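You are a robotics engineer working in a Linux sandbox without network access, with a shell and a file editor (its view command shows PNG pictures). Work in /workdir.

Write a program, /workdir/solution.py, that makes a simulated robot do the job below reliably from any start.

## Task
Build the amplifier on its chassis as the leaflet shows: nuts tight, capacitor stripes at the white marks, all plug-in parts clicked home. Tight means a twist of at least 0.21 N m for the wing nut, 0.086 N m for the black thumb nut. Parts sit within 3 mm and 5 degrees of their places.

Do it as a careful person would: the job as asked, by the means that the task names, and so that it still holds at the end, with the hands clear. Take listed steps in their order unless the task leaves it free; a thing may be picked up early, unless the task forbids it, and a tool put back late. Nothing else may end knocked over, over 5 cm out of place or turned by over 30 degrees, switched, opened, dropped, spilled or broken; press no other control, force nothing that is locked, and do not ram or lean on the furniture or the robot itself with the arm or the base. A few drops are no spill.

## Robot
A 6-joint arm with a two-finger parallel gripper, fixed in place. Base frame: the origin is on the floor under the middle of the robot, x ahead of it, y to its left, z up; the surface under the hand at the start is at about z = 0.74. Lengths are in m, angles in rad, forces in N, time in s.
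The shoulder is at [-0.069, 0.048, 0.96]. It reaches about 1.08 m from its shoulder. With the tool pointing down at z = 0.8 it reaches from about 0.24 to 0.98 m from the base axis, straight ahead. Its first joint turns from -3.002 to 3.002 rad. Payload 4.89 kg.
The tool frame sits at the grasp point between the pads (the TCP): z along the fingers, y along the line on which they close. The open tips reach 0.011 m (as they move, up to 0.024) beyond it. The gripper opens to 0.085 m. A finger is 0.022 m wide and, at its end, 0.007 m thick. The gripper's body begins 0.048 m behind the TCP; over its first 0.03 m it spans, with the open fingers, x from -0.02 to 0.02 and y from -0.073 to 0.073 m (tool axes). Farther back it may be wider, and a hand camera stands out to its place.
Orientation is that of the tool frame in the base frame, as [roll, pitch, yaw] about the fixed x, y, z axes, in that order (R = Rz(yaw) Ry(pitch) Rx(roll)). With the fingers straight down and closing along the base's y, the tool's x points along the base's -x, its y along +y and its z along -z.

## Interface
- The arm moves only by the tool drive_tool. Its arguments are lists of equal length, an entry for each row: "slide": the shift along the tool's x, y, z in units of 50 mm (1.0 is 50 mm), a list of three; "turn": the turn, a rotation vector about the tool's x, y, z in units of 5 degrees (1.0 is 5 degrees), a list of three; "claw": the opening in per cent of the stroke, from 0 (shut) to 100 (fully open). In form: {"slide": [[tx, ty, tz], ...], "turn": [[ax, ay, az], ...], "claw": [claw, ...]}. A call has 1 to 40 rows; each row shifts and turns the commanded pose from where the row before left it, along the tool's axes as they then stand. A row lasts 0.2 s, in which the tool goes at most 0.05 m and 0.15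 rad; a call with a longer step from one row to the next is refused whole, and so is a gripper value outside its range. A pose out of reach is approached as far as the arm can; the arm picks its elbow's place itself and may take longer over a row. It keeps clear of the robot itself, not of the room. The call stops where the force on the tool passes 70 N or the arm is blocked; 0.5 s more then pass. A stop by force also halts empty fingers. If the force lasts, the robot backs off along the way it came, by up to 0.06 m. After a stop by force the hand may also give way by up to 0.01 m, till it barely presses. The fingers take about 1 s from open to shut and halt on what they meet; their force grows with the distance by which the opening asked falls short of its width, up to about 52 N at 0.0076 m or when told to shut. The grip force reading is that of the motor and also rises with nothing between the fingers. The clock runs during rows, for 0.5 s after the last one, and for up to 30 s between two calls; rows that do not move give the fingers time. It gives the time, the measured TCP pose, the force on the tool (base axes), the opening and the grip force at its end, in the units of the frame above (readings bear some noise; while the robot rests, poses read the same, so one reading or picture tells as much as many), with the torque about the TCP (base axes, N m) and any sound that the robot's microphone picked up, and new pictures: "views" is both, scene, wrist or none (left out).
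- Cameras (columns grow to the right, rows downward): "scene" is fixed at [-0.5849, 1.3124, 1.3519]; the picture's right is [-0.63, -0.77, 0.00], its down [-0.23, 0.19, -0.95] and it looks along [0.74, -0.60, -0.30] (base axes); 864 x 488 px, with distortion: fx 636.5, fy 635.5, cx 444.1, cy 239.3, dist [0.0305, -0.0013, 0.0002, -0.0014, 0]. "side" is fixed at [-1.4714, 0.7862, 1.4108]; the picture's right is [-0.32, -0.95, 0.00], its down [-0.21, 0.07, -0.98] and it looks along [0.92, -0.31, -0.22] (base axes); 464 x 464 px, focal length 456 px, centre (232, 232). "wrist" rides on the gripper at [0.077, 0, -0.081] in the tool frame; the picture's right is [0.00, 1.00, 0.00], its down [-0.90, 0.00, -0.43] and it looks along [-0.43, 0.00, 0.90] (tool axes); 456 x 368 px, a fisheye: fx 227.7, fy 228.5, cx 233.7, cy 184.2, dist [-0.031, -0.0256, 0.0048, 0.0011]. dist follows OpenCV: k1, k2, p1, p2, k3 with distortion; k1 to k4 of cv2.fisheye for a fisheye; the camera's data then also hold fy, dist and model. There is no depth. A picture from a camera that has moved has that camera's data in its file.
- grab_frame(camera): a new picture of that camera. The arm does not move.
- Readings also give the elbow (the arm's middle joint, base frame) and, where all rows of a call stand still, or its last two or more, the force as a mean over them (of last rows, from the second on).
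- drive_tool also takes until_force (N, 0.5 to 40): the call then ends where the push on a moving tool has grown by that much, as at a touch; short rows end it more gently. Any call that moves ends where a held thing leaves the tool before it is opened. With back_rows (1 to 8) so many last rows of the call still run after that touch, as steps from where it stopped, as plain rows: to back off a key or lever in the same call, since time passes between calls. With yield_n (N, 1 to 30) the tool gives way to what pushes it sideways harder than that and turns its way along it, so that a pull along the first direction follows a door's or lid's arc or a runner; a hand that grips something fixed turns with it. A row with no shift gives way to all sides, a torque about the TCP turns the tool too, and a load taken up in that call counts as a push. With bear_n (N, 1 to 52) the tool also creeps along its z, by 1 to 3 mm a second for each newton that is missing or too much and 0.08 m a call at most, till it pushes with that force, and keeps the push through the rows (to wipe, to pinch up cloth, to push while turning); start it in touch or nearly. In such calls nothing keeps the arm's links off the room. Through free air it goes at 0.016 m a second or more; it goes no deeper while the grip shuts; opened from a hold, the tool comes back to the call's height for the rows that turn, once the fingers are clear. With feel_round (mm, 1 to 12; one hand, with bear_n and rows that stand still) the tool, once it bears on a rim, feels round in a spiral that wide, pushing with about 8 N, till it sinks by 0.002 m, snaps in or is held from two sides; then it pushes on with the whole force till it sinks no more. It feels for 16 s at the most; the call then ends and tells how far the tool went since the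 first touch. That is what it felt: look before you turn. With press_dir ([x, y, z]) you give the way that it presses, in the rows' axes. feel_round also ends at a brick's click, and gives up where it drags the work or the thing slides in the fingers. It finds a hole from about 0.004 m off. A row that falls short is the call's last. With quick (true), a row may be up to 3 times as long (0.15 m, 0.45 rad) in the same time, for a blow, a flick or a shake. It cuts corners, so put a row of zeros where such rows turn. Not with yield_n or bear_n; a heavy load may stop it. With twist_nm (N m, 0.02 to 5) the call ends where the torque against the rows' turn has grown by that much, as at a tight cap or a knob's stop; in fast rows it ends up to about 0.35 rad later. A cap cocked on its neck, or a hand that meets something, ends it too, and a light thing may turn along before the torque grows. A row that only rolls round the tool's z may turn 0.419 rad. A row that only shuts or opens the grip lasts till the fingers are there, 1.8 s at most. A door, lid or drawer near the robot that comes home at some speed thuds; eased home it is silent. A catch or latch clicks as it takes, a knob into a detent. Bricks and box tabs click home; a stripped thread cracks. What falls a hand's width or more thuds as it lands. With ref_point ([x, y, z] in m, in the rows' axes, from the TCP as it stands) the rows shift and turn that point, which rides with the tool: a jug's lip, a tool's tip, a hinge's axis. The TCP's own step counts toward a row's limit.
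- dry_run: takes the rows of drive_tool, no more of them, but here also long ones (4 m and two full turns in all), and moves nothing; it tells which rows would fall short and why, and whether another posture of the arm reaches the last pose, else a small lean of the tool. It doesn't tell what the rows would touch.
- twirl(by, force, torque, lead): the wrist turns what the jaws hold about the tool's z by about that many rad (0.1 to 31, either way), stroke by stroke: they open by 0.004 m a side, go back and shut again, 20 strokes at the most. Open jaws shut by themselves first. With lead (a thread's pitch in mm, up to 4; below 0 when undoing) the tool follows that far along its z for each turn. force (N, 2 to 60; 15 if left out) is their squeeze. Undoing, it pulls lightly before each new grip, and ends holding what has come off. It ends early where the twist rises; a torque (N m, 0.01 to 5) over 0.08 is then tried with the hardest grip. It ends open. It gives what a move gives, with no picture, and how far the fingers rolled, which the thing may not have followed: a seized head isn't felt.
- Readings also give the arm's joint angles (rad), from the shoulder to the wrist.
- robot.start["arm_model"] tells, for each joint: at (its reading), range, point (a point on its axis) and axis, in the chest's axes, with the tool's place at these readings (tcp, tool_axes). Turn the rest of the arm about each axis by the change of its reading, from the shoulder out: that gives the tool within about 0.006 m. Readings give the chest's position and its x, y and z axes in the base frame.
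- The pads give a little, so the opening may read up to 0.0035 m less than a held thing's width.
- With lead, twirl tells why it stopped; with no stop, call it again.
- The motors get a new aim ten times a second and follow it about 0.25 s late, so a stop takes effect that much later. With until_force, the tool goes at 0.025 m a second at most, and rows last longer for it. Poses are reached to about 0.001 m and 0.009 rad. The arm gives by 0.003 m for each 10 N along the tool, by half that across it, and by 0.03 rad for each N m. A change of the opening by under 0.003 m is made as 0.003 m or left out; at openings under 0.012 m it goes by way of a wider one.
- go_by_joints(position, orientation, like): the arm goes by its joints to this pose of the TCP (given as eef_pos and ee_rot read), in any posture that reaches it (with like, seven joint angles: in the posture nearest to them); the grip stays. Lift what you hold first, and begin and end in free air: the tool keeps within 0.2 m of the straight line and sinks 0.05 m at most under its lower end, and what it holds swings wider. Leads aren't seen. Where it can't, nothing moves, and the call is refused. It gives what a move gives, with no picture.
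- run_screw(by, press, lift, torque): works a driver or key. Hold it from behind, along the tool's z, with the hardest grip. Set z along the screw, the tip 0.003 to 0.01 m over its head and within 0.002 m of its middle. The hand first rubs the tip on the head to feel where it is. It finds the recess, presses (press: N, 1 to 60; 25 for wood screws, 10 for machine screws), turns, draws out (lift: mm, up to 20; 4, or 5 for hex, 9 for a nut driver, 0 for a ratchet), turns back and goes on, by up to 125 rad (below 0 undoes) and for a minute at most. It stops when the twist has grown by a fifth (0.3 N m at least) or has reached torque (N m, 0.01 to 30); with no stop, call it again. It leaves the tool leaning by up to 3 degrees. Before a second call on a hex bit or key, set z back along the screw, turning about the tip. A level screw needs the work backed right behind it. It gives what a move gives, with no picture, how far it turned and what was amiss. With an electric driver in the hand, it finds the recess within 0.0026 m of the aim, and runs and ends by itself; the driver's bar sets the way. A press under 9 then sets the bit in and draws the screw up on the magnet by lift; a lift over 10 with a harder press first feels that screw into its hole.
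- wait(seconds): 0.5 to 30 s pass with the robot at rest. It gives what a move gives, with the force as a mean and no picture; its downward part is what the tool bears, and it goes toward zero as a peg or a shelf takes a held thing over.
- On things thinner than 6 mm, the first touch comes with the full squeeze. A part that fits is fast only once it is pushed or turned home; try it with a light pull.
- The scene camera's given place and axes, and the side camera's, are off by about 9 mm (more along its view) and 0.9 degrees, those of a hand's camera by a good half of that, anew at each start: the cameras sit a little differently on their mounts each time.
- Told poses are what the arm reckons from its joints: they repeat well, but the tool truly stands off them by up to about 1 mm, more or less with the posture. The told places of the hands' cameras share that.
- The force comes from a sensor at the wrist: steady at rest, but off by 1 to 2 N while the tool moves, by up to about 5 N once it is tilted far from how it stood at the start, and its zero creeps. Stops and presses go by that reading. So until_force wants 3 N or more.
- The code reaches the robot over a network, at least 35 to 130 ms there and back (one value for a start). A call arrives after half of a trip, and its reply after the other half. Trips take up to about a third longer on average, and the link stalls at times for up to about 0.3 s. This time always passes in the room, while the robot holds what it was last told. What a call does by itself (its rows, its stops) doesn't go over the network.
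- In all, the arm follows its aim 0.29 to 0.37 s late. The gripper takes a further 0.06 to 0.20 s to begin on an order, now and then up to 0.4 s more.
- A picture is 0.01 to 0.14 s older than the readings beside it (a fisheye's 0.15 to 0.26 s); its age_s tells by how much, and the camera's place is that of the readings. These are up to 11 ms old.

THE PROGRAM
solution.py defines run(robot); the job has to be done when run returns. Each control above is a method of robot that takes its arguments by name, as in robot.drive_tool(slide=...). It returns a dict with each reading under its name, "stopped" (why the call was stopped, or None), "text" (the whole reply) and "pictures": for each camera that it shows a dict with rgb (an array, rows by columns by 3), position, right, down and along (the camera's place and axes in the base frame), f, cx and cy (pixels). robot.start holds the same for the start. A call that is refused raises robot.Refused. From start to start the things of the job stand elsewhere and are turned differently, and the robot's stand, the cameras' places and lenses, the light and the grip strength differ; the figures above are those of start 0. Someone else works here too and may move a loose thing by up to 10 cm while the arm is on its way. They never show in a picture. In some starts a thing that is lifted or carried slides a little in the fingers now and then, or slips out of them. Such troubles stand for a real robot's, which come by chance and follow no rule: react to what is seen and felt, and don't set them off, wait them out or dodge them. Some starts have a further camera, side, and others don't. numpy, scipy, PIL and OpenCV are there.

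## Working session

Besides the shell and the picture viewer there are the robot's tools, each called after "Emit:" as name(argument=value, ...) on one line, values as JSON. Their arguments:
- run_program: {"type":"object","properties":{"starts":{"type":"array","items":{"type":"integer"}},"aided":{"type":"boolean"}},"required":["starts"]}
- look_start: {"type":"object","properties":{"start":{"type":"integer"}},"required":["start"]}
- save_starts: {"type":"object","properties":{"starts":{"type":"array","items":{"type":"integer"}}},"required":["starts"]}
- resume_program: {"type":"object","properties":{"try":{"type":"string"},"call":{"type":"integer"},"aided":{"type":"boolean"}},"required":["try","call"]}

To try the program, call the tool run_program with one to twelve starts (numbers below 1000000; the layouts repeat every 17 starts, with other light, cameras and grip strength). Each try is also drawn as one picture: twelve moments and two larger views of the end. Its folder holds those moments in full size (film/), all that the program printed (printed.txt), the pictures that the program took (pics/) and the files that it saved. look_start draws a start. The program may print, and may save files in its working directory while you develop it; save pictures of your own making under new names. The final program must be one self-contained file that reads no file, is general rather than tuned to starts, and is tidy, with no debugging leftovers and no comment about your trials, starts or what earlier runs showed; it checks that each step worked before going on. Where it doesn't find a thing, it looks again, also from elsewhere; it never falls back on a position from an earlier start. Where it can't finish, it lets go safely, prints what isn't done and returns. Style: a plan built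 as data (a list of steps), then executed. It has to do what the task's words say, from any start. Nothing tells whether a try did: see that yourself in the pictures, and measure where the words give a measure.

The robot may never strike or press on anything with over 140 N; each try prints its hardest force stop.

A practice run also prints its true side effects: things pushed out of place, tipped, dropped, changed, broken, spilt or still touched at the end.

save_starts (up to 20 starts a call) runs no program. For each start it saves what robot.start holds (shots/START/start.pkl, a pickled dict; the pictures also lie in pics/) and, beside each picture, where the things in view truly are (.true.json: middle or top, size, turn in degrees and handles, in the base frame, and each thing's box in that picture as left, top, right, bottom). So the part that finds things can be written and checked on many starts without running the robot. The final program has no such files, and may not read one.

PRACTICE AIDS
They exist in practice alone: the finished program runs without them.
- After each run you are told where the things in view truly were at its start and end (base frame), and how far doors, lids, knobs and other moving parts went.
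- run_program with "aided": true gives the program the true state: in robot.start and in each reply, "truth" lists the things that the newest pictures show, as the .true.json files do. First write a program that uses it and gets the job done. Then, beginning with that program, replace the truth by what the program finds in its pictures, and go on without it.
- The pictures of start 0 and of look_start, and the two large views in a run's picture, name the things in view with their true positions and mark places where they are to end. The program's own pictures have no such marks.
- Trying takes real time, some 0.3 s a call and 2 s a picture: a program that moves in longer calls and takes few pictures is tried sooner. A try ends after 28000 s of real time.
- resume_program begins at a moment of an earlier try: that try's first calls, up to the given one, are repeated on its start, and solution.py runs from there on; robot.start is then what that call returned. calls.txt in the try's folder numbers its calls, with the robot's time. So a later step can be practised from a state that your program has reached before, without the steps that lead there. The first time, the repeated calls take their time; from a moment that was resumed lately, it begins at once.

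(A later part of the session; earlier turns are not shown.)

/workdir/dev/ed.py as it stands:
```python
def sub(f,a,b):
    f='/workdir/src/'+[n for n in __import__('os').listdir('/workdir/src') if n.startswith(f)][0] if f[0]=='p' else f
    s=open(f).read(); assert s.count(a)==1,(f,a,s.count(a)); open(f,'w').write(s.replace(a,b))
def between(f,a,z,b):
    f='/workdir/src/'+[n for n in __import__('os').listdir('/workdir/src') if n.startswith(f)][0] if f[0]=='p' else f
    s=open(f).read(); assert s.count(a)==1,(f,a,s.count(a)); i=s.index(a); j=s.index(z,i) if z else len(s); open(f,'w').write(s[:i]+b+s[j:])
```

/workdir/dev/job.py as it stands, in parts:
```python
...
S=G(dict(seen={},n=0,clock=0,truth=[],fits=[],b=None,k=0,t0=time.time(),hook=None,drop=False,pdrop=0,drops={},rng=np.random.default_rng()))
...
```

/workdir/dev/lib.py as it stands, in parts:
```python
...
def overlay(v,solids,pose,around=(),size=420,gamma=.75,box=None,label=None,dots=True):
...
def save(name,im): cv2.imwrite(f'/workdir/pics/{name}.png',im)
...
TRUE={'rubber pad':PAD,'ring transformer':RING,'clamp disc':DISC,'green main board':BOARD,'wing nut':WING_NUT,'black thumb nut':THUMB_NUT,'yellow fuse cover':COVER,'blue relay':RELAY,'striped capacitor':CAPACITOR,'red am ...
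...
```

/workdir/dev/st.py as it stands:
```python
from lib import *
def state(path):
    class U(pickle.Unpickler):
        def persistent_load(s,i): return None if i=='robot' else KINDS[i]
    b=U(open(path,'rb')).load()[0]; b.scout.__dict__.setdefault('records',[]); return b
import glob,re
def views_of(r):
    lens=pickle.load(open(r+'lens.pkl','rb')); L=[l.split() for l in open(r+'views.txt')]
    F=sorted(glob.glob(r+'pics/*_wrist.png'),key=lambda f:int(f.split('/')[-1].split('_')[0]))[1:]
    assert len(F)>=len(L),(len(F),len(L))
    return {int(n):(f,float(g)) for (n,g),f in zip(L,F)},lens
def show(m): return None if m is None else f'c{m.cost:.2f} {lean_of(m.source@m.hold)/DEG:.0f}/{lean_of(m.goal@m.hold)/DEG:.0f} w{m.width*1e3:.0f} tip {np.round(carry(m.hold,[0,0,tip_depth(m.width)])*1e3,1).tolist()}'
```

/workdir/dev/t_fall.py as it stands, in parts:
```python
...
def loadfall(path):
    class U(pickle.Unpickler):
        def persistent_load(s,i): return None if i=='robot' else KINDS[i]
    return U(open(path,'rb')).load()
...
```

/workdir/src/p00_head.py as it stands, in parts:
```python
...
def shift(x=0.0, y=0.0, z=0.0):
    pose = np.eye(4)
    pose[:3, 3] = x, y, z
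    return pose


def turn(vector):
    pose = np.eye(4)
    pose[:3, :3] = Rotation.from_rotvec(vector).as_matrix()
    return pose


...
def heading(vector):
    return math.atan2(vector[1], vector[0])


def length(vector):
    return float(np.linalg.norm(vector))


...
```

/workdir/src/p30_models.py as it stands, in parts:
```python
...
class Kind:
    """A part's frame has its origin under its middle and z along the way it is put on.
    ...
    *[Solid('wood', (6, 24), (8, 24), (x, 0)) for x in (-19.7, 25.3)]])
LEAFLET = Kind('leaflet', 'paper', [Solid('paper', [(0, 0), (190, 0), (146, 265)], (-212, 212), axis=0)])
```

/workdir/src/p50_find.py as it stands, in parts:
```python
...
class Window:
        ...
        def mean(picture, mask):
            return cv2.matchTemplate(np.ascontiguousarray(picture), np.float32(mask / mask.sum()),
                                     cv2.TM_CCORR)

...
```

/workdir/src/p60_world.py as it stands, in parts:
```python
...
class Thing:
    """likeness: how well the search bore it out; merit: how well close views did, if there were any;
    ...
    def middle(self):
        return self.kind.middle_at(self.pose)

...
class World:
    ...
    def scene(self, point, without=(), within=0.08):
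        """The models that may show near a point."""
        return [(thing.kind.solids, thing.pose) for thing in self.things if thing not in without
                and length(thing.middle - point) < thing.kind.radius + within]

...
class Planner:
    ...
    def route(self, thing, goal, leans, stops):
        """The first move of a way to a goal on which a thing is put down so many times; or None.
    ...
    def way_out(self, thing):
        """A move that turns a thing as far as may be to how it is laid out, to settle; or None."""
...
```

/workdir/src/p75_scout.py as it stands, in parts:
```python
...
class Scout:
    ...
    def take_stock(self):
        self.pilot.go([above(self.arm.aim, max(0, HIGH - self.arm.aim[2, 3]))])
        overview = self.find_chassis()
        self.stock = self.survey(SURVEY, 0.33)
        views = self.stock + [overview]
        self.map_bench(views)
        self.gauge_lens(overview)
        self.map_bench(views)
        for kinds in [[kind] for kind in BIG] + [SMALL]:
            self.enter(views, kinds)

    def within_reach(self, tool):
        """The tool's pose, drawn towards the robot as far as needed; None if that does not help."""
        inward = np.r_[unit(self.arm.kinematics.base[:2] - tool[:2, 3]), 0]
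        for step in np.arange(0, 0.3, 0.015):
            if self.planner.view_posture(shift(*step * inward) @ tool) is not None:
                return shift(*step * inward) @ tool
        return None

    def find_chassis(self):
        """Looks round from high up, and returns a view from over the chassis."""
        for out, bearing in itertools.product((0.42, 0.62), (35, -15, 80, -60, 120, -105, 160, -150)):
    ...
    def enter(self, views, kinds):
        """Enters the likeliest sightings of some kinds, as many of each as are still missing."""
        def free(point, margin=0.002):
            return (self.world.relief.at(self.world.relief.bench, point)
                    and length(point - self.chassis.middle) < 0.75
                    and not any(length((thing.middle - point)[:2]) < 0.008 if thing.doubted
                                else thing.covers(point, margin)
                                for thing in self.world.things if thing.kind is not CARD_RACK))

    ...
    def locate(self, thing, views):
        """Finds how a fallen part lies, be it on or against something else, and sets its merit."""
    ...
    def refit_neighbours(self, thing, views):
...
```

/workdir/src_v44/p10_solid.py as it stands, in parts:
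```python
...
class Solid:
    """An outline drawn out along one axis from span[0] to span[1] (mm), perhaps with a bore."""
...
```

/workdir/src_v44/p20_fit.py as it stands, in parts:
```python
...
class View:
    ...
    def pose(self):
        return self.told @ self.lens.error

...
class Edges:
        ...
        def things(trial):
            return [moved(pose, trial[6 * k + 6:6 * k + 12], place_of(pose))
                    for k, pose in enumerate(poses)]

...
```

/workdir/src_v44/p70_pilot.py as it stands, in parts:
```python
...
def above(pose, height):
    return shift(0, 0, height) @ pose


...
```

```bash
cd /workdir; cat dev/job.py dev/drops.py dev/t_loc.py dev/t_rest.py dev/build.py; cat /tmp/sol_inject.py; ls runs | tail -20
```

```text
"""dev wrapper: logs, overlays, states for resuming"""
import lib, io, traceback, builtins
from lib import *
S=G(dict(seen={},n=0,clock=0,truth=[],fits=[],b=None,k=0,t0=time.time(),hook=None,drop=False,pdrop=0,drops={},rng=np.random.default_rng()))
def log(*a): open('log.txt','a').write(f'{S.n} '+' '.join(str(x) for x in a)+'\n')
def r1(x,k=1): return np.round(np.array(x,float)*k,1).tolist()
class Proxy:
    def __init__(s,r): s.r=r; s.start=r.start; s.Refused=r.Refused
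    def __getattr__(s,name):
        def call(**k):
            drop=name=='drive_tool' and S.drop and len(k['claw'])>=7
            if drop:
                n=len(k['claw']); i=int(S.rng.integers(0,max(1,n-5))); S.drop=False; k['claw']=(k['claw'][:i]+[min(100,S.b.handler.move.opening/STROKE*100+30)]*40)[:min(n,i+7)]
                for a in ('slide','turn'): k[a]=k[a][:len(k['claw'])]
            S.n+=1; o=getattr(s.r,name)(**k)
            if drop or 'left the tool' in (o.get('stopped') or ''): S.seen={}
            if drop: o['stopped']='TEST DROP: the held thing left the tool'
            S.clock=o.get('clock',S.clock)
            if name=='grab_frame': S.truth=o.get('truth',[]); S.pic=S.n; S.seen.update({(u['name'],*np.round(u['centre'],2)):u for u in S.truth})
            if o.get('stopped') and 'twist_nm' not in k: log('  stop:',o['stopped'][:60],r1(o['ft_force']),o['finger_gap'])
            if o.get('heard'): log('  heard:',o['heard'])
            return o
        return call
_fit=lib.fit_pose
def fit_pose_(views,solids,pose,leeway=ON_LEVEL,around=(),*a,**k):
    if k.get('strict'): return _fit(views,solids,pose,leeway,around,*a,**k)
    P,f=_fit(views,solids,pose,leeway,around,*a,**k); S.fits.append((views,solids,pose,P,f,around)); del S.fits[:-5]; return P,f
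lib.fit_pose=fit_pose_
def draw(name,views,solids,P,around):
    try: cv2.imwrite(f'o{S.n:04d}_{name.replace(" ","")}.jpg',np.hstack([overlay(v,solids,P,around,size=300,label=f'{S.n} {name}') for v in views]))
    except Exception as e: log('draw',e)
def vs_truth(t):
    c=[u for u in S.truth if length(np.array(u['centre'])-t.middle)<.025]
    if not c: return ''
    u=min(c,key=lambda u:length(np.array(u['centre'])-t.middle)); return f"| true {u['name'][-9:]} d{r1(t.middle-u['centre'],1e3)} tilt {u['tilt']}"+(f" dyaw {(heading(t.pose[:3,0])/DEG-u['yaw']+180)%360-180:.1f}" if t.kind is CAPACITOR and u['tilt']<9 else '')
def wrap(cls,name):
    def deco(f):
        old=getattr(cls,name); setattr(cls,name,lambda s,*a,**k:f(old,s,*a,**k))
    return deco
def inch(s,p): return r1(carry(inverse(S.b.scout.chassis.pose),p),1e3)
@wrap(Pilot,'travel')
def _(old,s,*a,**k):
    if s.held and S.pdrop and not S.drops.get(S.left) and S.rng.random()<S.pdrop: S.drop=True
    armed=S.drop
    try: return old(s,*a,**k)
    finally:
        if armed and not S.drop: S.drops[S.left]=1
        S.drop=False
@wrap(Arm,'look')
def _(old,s):
    v=old(s); v.name=str(S.n); open('views.txt','a').write(f'{S.n} {v.gap}\n'); return v
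@wrap(Scout,'take_stock')
def _(old,s):
    old(s); pickle.dump(s.arm.lens,open('lens.pkl','wb')); log('stock',round(time.time()-S.t0),'s level',r1(s.world.level-.74,1e3),'mount',r1(as_six(s.arm.lens.error),1e3),[(t.kind.name[:7],round(float(t.likeness),2)) for t in s.world.things])
@wrap(Scout,'examine')
def _(old,s,t):
    k,m,p0=t.kind,t.middle,t.pose; V=old(s,t)
    if t.fell: P_(open(f'ex{S.n:04d}.pkl','wb')).dump((S.b,V,t,p0,list(S.truth)))
    log(f' examine {k.name}->{t.kind.name} merit {t.merit:.2f} at',inch(s,t.middle),'moved',r1(t.middle-m,1e3),'z',r1(t.pose[2,:3]),'DOUBT'*bool(t.doubted),vs_truth(t))
    draw('ex '+t.kind.name,V,t.kind.solids,t.pose,s.world.scene(t.middle,[t])); return V
@wrap(Scout,'enter')
def _(old,s,views,kinds):
    before=list(s.world.things); t0=time.time(); old(s,views,kinds)
    if S.k: log(' enter',len(views),'views',kinds[0].name,[(round(float(t.likeness),2),inch(s,t.middle)) for t in s.world.things if t not in before],f'{time.time()-t0:.0f}s')
@wrap(Scout,'revisit')
def _(old,s,e):
    V=old(s,e); log('  FALL at',inch(s,s.fall),'truly',[(inch(s,np.array(u['centre'])),u['tilt']) for u in S.seen.values() if TRUE.get(u['name']) is PLAN[S.left].kind])
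    P_(open(f"fall{S.n:04d}.pkl","wb")).dump((S.b,V,PLAN[S.left].kind,list(S.seen.values()))); return V
View.__getstate__=lambda s:{**s.__dict__,'images':{},'paints':None}
@wrap(Handler,'take')
def _(old,s,t,m,views):
    log(f' take cost {m.cost:.2f} lean {lean_of(m.source@m.hold)/DEG:.0f}/{lean_of(m.goal@m.hold)/DEG:.0f} w{m.width*1e3:.0f} tip',r1(carry(m.hold,[0,0,tip_depth(m.width)]),1e3)); old(s,t,m,views)
    V,so,P0,P,f,ar=S.fits[-1]; log('   hover',r1(t.kind.middle_at(P)-t.kind.middle_at(P0),1e3),f'{f:.2f} last {Edges(V[-1],so,P,ar).score():.2f} gap',s.arm.gap,'F',r1(s.arm.force))
@wrap(Handler,'measure_hold')
def _(old,s,v):
    S.fits.clear()
    try: return old(s,v)
    finally:
        k=s.pilot.held.kind; txt=[]
        for V,so,P0,P,f,ar in S.fits:
            R=v.tool[:3,:3].T; txt+=[r1(R@(k.middle_at(P)-k.middle_at(P0)),1e3),r1(R@as_six(P@inverse(P0))[3:],1/DEG),f'{f:.2f}']
        if S.fits: draw('hold '+k.name,V,so,S.fits[0][3],ar); log('  hold',*txt,vs_truth(Thing(k,S.fits[0][3])))
@wrap(Builder,'line_up')
def _(old,s,step,base,seat):
    try:
        S.goal=g=old(s,step,base,seat); e=inverse(g)@s.handler.held_pose; log('  lined up: off',r1((step.kind.middle_at(s.handler.held_pose)-step.kind.middle_at(g))@base.pose[:3,:3],1e3)[:2],r1(as_six(e)[3:],1e3)); return g
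    finally:
        V,so,P0,P,f,ar=S.fits[-1] if S.fits else [None]*6
        if so is base.kind.solids: log('  base',r1((place_of(P@seat)-place_of(P0@seat))@P[:3,:3],1e3),f'{f:.2f}'); draw('base',V,so,P,ar)
@wrap(Handler,'sink')
def _(old,s,depth,limit,step):
    L=[]; go=s.pilot.go; z0=s.arm.pose[2,3]
    def go_(*a,**k):
        go(*a,**k); h=(s.held_pose[2,3]-S.goal[2,3]) if s.pilot.held and limit!=2 else s.arm.pose[2,3]-z0
        L.append(f'{h*1e3:.1f}:{s.push:.0f}'+('*' if s.snapped else ''))
    s.pilot.go=go_
    try: old(s,depth,limit,step)
    finally: del s.pilot.go; log('  sink',' '.join(L[-14:]),'F',r1(s.arm.force))
@wrap(Handler,'feel_round')
def _(old,s,f):
    p=s.held_pose; old(s,f); log('  FEEL',r1((place_of(s.held_pose)-place_of(p))@S.b.scout.chassis.pose[:3,:3],1e3),f'h {(s.held_pose[2,3]-S.goal[2,3])*1e3:.1f} push {s.push:.0f}','snap'*s.snapped)
@wrap(Handler,'press')
def _(old,s,*a):
    log('  PRESS'); r=old(s,*a); log('  pressed',r); return r
@wrap(Builder,'stroke')
def _(old,s,*a):
    r=old(s,*a); log('  span',r1(r[1:],1/DEG)); return r
@wrap(Builder,'tighten')
def _(old,s,*a):
    T=[]; st=s.arm.steady_twist; s.arm.steady_twist=lambda:(T.append(st()),T[-1])[1]; r=None
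    L=[]; fo=s.arm.follow
    def fo_(p,**k):
        ok=fo(p,**k)
        if p and k.get('loaded'): L.append(f"{'Q' if 'twist_nm' in k else ''}{s.arm.twist:.2f}{'' if ok else '!' if 'torque' in s.arm.stopped else '?'}")
        return ok
    s.arm.follow=fo_
    try: r=old(s,*a); return r
    finally: del s.arm.steady_twist,s.arm.follow; log('  strokes',len(L),' '.join(L[-24:]),'F',r1(s.arm.force)); log('  turned',r and (round(r[0],1),r[1]),'twists',np.round(T,2).tolist()[-16:],len(T),'gap',s.arm.gap)
class P_(pickle.Pickler):
    def persistent_id(s,o):
        if isinstance(o,Kind): return o.name
        if isinstance(o,Proxy) or (callable(o) and getattr(o,'__name__','')=='take_'): return 'robot'
def dump(b):
    P_(open(f'st{S.n:04d}.pkl','wb')).dump((b,S.n,S.k,S.left))
@wrap(Builder,'do')
def _(old,s,step):
    S.k+=1; S.left=PLAN.index(step); dump(s); log(f'== {step.name} clock {S.clock:.0f} real {time.time()-S.t0:.0f}'); return old(s,step)
def print_(*a):
    t=' '.join(map(str,a))
    if not t.startswith('Done'): log('!!',t); builtins.print(S.n,t.replace('Setback: ','')[:80])
lib.print=print_
def run(robot,state=None,upto=None):
    proxy=Proxy(robot); left=list(PLAN)
    try:
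        if state:
            class U(pickle.Unpickler):
                def persistent_load(s,i): return proxy if i=='robot' else KINDS[i]
            b,S.n,S.k,first=U(open(state,'rb')).load(); S.b=b; left=left[first:upto]; ok=True; b.scout.__dict__.setdefault('records',[])
        else: S.b=b=Builder(proxy,PLAN); ok=b.attempt(b.scout.take_stock,times=2); left=left[:upto]
        if S.hook: S.hook(b)
        while ok and left and b.attempt(b.do,left[0]): left.pop(0)
        if not left and upto: S.left=upto; dump(b); return
        b.leave(); print_('left:',len(left),left[0].name if left else '','real',round(time.time()-S.t0))
        if not left:
            v=b.pilot.look_from(b.scout.within_reach(camera_at(carry(b.scout.chassis.pose,(0,-.07,.25)),heading(b.scout.chassis.pose[:3,1])))); cv2.imwrite('final.png',v.raw[...,::-1])
    except Exception: print_('CRASH'); builtins.print(traceback.format_exc()[-700:]); log(traceback.format_exc())
from job import *
def run(robot,order=None):
    proxy=Proxy(robot); S.b=b=Builder(proxy,PLAN)
    if not b.attempt(b.scout.take_stock,times=2): return
    C=b.scout.chassis.pose; bases={CHASSIS:C,BOARD:C@PLAN[4].seat}; bases[CONTROL]=bases[BOARD]@PLAN[15].seat
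    res=[]
    for i in order or [*S.rng.permutation([16,18,10,15,13,11,9,7,5,3,2,1,0]),4]:
        if time.time()-S.t0>4500: break
        step=PLAN[i]; S.left=int(i); S.k+=1; S.drops={}; S.pdrop=1; goal=above(bases[step.base]@step.seat,step.rest*MM); log(f'== {step.name} real {time.time()-S.t0:.0f}')
        try:
            b.scout.record_assembly()
            def first():
                if b.scout.fall is not None: return
                b.handler.fetch(step.kind,goal,(0,step.lean)); b.pilot.travel(above(b.handler.move.goal@b.pilot.hold,.06)); b.handler.set_down(b.handler.move.source)
            b.attempt(first,times=2); S.pdrop=0
            if b.scout.fall is None: res.append('-'); continue
            take=b.handler.take
            class Done(Exception): pass
            def take_(t,m,v):
                if length(t.kind.middle_at(m.goal)-t.kind.middle_at(goal))<.003: raise Done()
                return take(t,m,v)
            b.handler.take=take_
            try: ok=b.attempt(b.handler.fetch,step.kind,goal,(0,step.lean),times=2)
            except Done: ok=True
            finally: del b.handler.take
            log('RESULT',step.kind.name,ok); res.append('+' if ok else step.kind.name)
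        except Exception:
            log('CRASH',traceback.format_exc()); res.append('CRASH'); b.leave(); b.pilot.held=None
        b.scout.fall=None
        for t in b.world.things:
            t.fell=False
    builtins.print(res)
import lib as _l
_l.print=lambda *a: log('!!',*a)
from t_fall import *
for a in sys.argv[1:]:
    r,n=a.split(':'); b,V,t,p0,truth=loadfall(glob.glob(f'/workdir/runs/*_start{r}/ex{int(n):04d}.pkl')[-1])
    t.pose=p0; t0=time.time(); b.scout.locate(t,V[:1]); b.scout.locate(t,V)
    u=[u for u in truth if TRUE.get(u['name']) is t.kind]
    C=b.scout.chassis.pose; bases={CHASSIS:C,BOARD:C@PLAN[4].seat}; bases[CONTROL]=bases[BOARD]@PLAN[15].seat
    step=next(s for s in PLAN if s.kind is t.kind); goal=above(bases[step.base]@step.seat,step.rest*MM); t1=time.time()
    for stops in (0,1,2) if t.kind is BOARD else (1,2,0):
        m=b.planner.route(t,goal,(0,step.lean),stops)
        if m: break
    print(a,t.kind.name,f'{t.merit:.2f}',t.pose[2,:3].round(2),[(((t.middle-x['centre'])*1e3).round(1).tolist(),x['tilt']) for x in u][:1],stops,show(m) if m else ('OUT',show(b.planner.way_out(t))),f'{t1-t0:.0f}s {time.time()-t1:.0f}s',flush=True)
from st import *
from scipy.optimize import minimize
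def build(L,W,H,D,T,S): return [Solid('wood',(L,W),(0,H)),*[Solid('wood',D,(H,T),(x,0)) for x in (-S/2,S/2)]]
ims=[]
for r in sorted(glob.glob('/workdir/runs/042*/'))[:12]:
    sts=sorted(glob.glob(r+'st*.pkl')); b=state(sts[0]); V,lens=views_of(r); w=b.world
    pad,disc=[next((t for t in w.things if t.kind is k),None) for k in (PAD,DISC)]
    if not pad or not disc: continue
    mid=(pad.middle+disc.middle)/2; P=shift(*mid[:2],w.level)@turn(heading(disc.middle-pad.middle)*Z)
    print(r[-3:],round(length(pad.middle-disc.middle)*1e3,1),round((pad.middle[2]-w.level)*1e3),round((disc.middle[2]-w.level)*1e3),np.round(as_six(inverse(b.scout.chassis.pose)@P),3))
    n0=int(re.search(r'(\d+) == wing nut',open(r+'log.txt').read()).group(1))
    vs=[loadp(f,lens,g) for n,(f,g) in V.items() if n0<n<n0+200]
    vs=[v for v in vs if v.shows(v.pixels(mid),50) and length(v.eye-mid)<.24 and v.eye[2]-mid[2]>.1]
    for v in vs[:1]: ims.append(cv2.resize(ortho(v,P,.08,.04,.0003,.008),None,fx=.85,fy=.85))
    if len(ims)<3 and vs: ims.append(cv2.resize(ortho(vs[0],P,.08,.04,.0003,.02),None,fx=.85,fy=.85))
save('a',grid(ims[:9],3))
import glob
parts=[open(f).read().strip('\n') for f in sorted(glob.glob('/workdir/src/p*.py'))]
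open('/workdir/solution.py','w').write('\n\n\n'.join(parts)+'\n')
import sys; sys.path.insert(0,'/workdir/dev')
import job, lib
from job import run
job.S.pdrop=0.15
for step in lib.PLAN:
    if step.kind is lib.FUSE: step.seat=lib.shift(job.S.rng.choice([-1.1,1.1])*lib.MM)@step.seat
043_start58
043_start59
044_start60
044_start61
045_start62
045_start63
045_start64
045_start65
045_start66
045_start67
045_start68
045_start69
045_start70
045_start71
045_start72
045_start73
046_start75
046_start76
046_start77
047_start75
```

```bash
cd /workdir; cp -r src src_v45; cd dev; cat > /tmp/e1.py <<'EOF'
import sys; sys.path.insert(0,'/workdir/dev')
from ed import *
sub('p30',"""LEAFLET = Kind(""","""STAND = Kind('stand of pad and disc', 'wood', [
    Solid('wood', (138, 60), (0, 8)), *[Solid('wood', 28, (8, 20), (x, 0)) for x in (-42.5, 42.5)]])
LEAFLET = Kind(""")
sub('p75',"""            self.enter(views, kinds)

    def within_reach""","""            self.enter(views, kinds)
        self.enter_stand()

    def enter_stand(self):
        \"\"\"The stand is as pale as the bench, but the two parts on its posts tell where it is.\"\"\"
        posts = [thing.middle for thing in self.world.things
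                 if thing.kind in (PAD, DISC) and thing.middle[2] > self.world.level + 0.01]
        if len(posts) == 2 and abs(length(posts[1] - posts[0]) - 0.085) < 0.006:
            place = shift(*np.mean(posts, 0)[:2], self.world.level)
            self.world.add(Thing(STAND, place @ turn(heading(posts[1] - posts[0]) * Z)))

    def within_reach""")
sub('p75',"for thing in self.world.things if thing.kind is not CARD_RACK))","for thing in self.world.things if thing.kind not in (CARD_RACK, STAND)))")
EOF
python /tmp/e1.py; cat lib.py | head -30; cat t_fall.py | head -20
cat > t_loc2.py <<'EOF'
from t_fall import *
for a in sys.argv[1:]:
    r,n=a.split(':'); f=glob.glob(f'/workdir/runs/*_start{r}/ex{int(n):04d}.pkl')[-1]; b,V,t,p0,truth=loadfall(f)
    b0=loadfall(sorted(glob.glob(os.path.dirname(f)+'/st*.pkl'))[0])[0]; b0.scout.enter_stand(); st=b0.world.things[-1]; print(st.kind.name)
    if st.kind is STAND: b.world.add(st)
    t.pose=p0; t0=time.time(); b.scout.locate(t,V[:1]); b.scout.locate(t,V); b.scout.refit_neighbours(t,V)
    u=[u for u in truth if TRUE.get(u['name']) is t.kind]
    C=b.scout.chassis.pose; bases={CHASSIS:C,BOARD:C@PLAN[4].seat}; bases[CONTROL]=bases[BOARD]@PLAN[15].seat
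    step=next(s for s in PLAN if s.kind is t.kind); goal=above(bases[step.base]@step.seat,step.rest*MM); t1=time.time()
    for stops in (0,1,2) if t.kind is BOARD else (1,2,0):
        m=b.planner.route(t,goal,(0,step.lean),stops)
        if m: break
    print(a,t.kind.name,f'{t.merit:.2f}',t.pose[2,:3].round(2),[(((t.middle-x['centre'])*1e3).round(1).tolist(),x['tilt']) for x in u][:1],stops,show(m) if m else ('OUT',show(b.planner.way_out(t))),f'{t1-t0:.0f}s {time.time()-t1:.0f}s',flush=True)
    save('a'+n,np.hstack([overlay(v,STAND.solids,st.pose,b.world.scene(t.middle,[st]),size=400) for v in V]))
EOF
python t_loc2.py 66:579 66:449 65:172
```

```text
"""loads the source parts into one namespace"""
import glob as _g, pickle, sys, os, time, json
for _f in sorted(_g.glob('/workdir/src/p*.py')):
    exec(compile(open(_f).read(),_f,'exec'))
np.set_printoptions(precision=4,suppress=True,linewidth=170)
def loadv(f,lens,gap=0.085):
    d=pickle.load(open(f,'rb')); v=View(d['pic'],lens,d.get('gap',gap)); v.d=d; v.name=os.path.basename(f)[:-4]; return v
def grid(T,k):
    T=list(T); h=max(t.shape[0] for t in T); w=max(t.shape[1] for t in T)
    T=[np.pad(t,((0,h-t.shape[0]),(0,w-t.shape[1]),(0,0))) for t in T]
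    while len(T)%k: T.append(T[0]*0)
    return np.vstack([np.hstack(T[i:i+k]) for i in range(0,len(T),k)])
def overlay(v,solids,pose,around=(),size=420,gamma=.75,box=None,label=None,dots=True):
    e=Edges(v,solids,pose,around,spacing=1.3)
    px=e.pixels if len(e.pixels) else v.pixels(place_of(pose))[None]
    c=(px.min(0)+px.max(0))/2; h=(px.max(0)-px.min(0)).max()/2+10
    if box is not None: c,h=box
    k=size/(2*h); M=np.array([[k,0,size/2-k*c[0]],[0,k,size/2-k*c[1]]])
    im=cv2.warpAffine(v.raw[...,::-1].copy(),M,(size,size),flags=cv2.INTER_CUBIC)
    im=(255*(im/255.)**gamma).astype(np.uint8)
    if len(e.pixels) and dots:
        s=e.support(np.zeros(len(e.pixels)))
        for p,q in zip(e.pixels,s):
            cv2.circle(im,tuple(int(a) for a in np.rint((M@np.r_[p,1])*8)),6,(0,255,0) if q>.2 else (0,255,255) if q>-.2 else (255,0,255),-1,cv2.LINE_AA,3)
    cv2.putText(im,f'{label or getattr(v,"name","")} {e.score():.2f}',(3,14),0,.5,(255,255,255),1,cv2.LINE_AA)
    return im
def save(name,im): cv2.imwrite(f'/workdir/pics/{name}.png',im)
def fitdims(build,dims,views,pose,lens,fixed=(),cam=False,posedof=(1,1,0,0,0,1),iters=((2,4),(1,3),(1,2),(1,2)),perview=0.0003,around=(),sig=2.0):
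    """dims: dict of mm values. Fits dims, pose and optionally the mount."""
    names=[k for k in dims if k not in fixed]; dims=dict(dims); nv=len(views); off=np.zeros((nv,3))
from st import *
import sys
def loadfall(path):
    class U(pickle.Unpickler):
        def persistent_load(s,i): return None if i=='robot' else KINDS[i]
    return U(open(path,'rb')).load()
if __name__=='__main__':
    b,V,kind,truth=loadfall(sys.argv[1]); sc=b.scout
    T=[u for u in truth if TRUE.get(u['name']) is kind]; print(T)
    ims=[]
    for v in V:
        im=v.raw[...,::-1].copy()
        for deck,level in b.world.decks():
            if deck.fitted:
                for p in changes(v,kind,level): cv2.circle(im,tuple(int(a) for a in v.pixels(p)),4,(0,0,255),1)
        ims.append(im)
        if v.earlier is not None: ims.append(np.clip(np.abs(v.raw.astype(int)-v.earlier.raw)*4,0,255).astype(np.uint8))
    save('a',grid(ims,3))
    print([(round(t.likeness,2),np.round(carry(inverse(sc.chassis.pose),t.middle)*1e3)) for t in sc.fallen(V,kind)])Traceback (most recent call last):
  File "/workdir/dev/t_loc2.py", line 4, in <module>
    b0=loadfall(sorted(glob.glob(os.path.dirname(f)+'/st*.pkl'))[0])[0]; b0.scout.enter_stand(); st=b0.world.things[-1]; print(st.kind.name)
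                ~~~~~~~~~~~~~~~~~~~~~~~~~~~~~~~~~~~~~~~~~~~~~~~~^^^
IndexError: list index out of range
```

```bash
cd /workdir/dev; ls ../runs/045_start66 | grep -v '^o0' | tr '\n' ' '; ls ../runs/045_start65 | grep -v '^o0' | tr '\n' ' '; cat st.py; sed -i "s#sorted(glob.glob(os.path.dirname(f)+'/st\*.pkl'))\[0\]#sorted(glob.glob(os.path.dirname(f)+'/[fe][ax]*.pkl'),key=lambda p:p[-8:])[0]#" t_loc2.py; grep -n "stock\|== " ../runs/045_start66/log.txt | cut -c1-200 | head -20
```

```text
calls.txt ex0068.pkl ex0075.pkl ex0082.pkl ex0116.pkl ex0143.pkl ex0176.pkl ex0207.pkl ex0242.pkl ex0269.pkl ex0302.pkl ex0308.pkl ex0315.pkl ex0329.pkl ex0335.pkl ex0341.pkl ex0368.pkl ex0402.pkl ex0408.pkl ex0415.pkl ex0449.pkl ex0465.pkl ex0519.pkl ex0546.pkl ex0579.pkl ex0586.pkl ex0620.pkl ex0648.pkl ex0678.pkl ex0715.pkl ex0742.pkl ex0770.pkl ex0797.pkl ex0803.pkl ex0809.pkl ex0833.pkl ex0861.pkl ex0894.pkl ex0921.pkl ex0972.pkl ex1000.pkl fall0062.pkl fall0110.pkl fall0170.pkl fall0236.pkl fall0296.pkl fall0323.pkl fall0396.pkl fall0443.pkl fall0513.pkl fall0573.pkl fall0614.pkl fall0709.pkl fall0797.pkl fall0888.pkl fall0948.pkl film film.png lens.pkl log.txt o1000_exmainboard.jpg pics printed.txt solution.py views.txt calls.txt ex0070.pkl ex0097.pkl ex0130.pkl ex0137.pkl ex0172.pkl ex0188.pkl ex0232.pkl ex0260.pkl ex0293.pkl ex0299.pkl ex0305.pkl ex0329.pkl ex0335.pkl ex0341.pkl ex0396.pkl ex0403.pkl ex0441.pkl ex0470.pkl ex0503.pkl ex0509.pkl ex0515.pkl ex0539.pkl ex0565.pkl ex0598.pkl ex0624.pkl ex0657.pkl ex0684.pkl ex0783.pkl ex0810.pkl ex0878.pkl ex0906.pkl ex0943.pkl ex0969.pkl ex1002.pkl ex1029.pkl fall0064.pkl fall0124.pkl fall0166.pkl fall0226.pkl fall0287.pkl fall0435.pkl fall0497.pkl fall0592.pkl fall0651.pkl fall0777.pkl fall0872.pkl fall0937.pkl fall0996.pkl film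 film.png lens.pkl log.txt o1002_exmainboard.jpg o1029_exmainboard.jpg pics printed.txt solution.py views.txt from lib import *
def state(path):
    class U(pickle.Unpickler):
        def persistent_load(s,i): return None if i=='robot' else KINDS[i]
    b=U(open(path,'rb')).load()[0]; b.scout.__dict__.setdefault('records',[]); return b
import glob,re
def views_of(r):
    lens=pickle.load(open(r+'lens.pkl','rb')); L=[l.split() for l in open(r+'views.txt')]
    F=sorted(glob.glob(r+'pics/*_wrist.png'),key=lambda f:int(f.split('/')[-1].split('_')[0]))[1:]
    assert len(F)>=len(L),(len(F),len(L))
    return {int(n):(f,float(g)) for (n,g),f in zip(L,F)},lens
def show(m): return None if m is None else f'c{m.cost:.2f} {lean_of(m.source@m.hold)/DEG:.0f}/{lean_of(m.goal@m.hold)/DEG:.0f} w{m.width*1e3:.0f} tip {np.round(carry(m.hold,[0,0,tip_depth(m.width)])*1e3,1).tolist()}'
1:35 stock 115 s level 0.2 mount [1.8, 1.3, 6.0, 2.9, 5.8, -0.5] [('chassis', 1.0), ('leaflet', 1.0), ('main bo', 0.49), ('rubber ', 0.66), ('clamp d', 0.63), ('ring tr', 0.61), ('fuse co', 0.54), ('c
2:35 == wing nut real 115
16:83 == control board real 370
29:143 == ring transformer on the pad real 580
42:207 == back capacitor real 741
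55:269 == left grey knob real 926
75:368 == back fuse real 1252
88:416 == clamp disc on the transformer real 1410
102:475 == relay real 1537
120:546 == rubber pad on the bolt real 1717
132:587 == fuse cover real 1871
149:678 == back thumb nut real 2063
168:770 == left amplifier card real 2317
186:861 == orange knob real 2668
199:921 == main board on the studs real 2846
```

```bash
cd /workdir/dev; python t_loc2.py 66:579 66:449 65:172; python - <<'EOF'
import cv2,numpy as np
cv2.imwrite('/workdir/pics/a.png',np.vstack([cv2.resize(cv2.imread(f'/workdir/pics/a{n}.png'),(1050,350)) for n in (579,449,172)]))
EOF
```

```text
stand of pad and disc
66:579 rubber pad 1.36 [-0.44  0.36  0.82] [([0.6, 0.2, -0.6], 35)] 1 c-0.49 35/0 w56 tip [1.5, -1.3, 0.0] 1s 2s
stand of pad and disc
66:449 clamp disc 1.12 [-0.18  0.17  0.97] [([0.8, 0.6, -0.6], 14)] 1 c-0.33 14/0 w48 tip [-6.0, 0.0, 0.0] 1s 2s
stand of pad and disc
65:172 clamp disc 1.02 [-0.41  0.21  0.89] [([-0.1, -0.5, 0.3], 27)] 1 c-0.56 27/0 w48 tip [0.0, 0.0, 0.0] 1s 2s
```

```bash
cd /workdir; cat > solution.py <<'EOF'
import sys; sys.path.insert(0,'/workdir/dev')
import job, lib
from job import run
job.S.pdrop=0.03
EOF
```

```text
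(no output)
```

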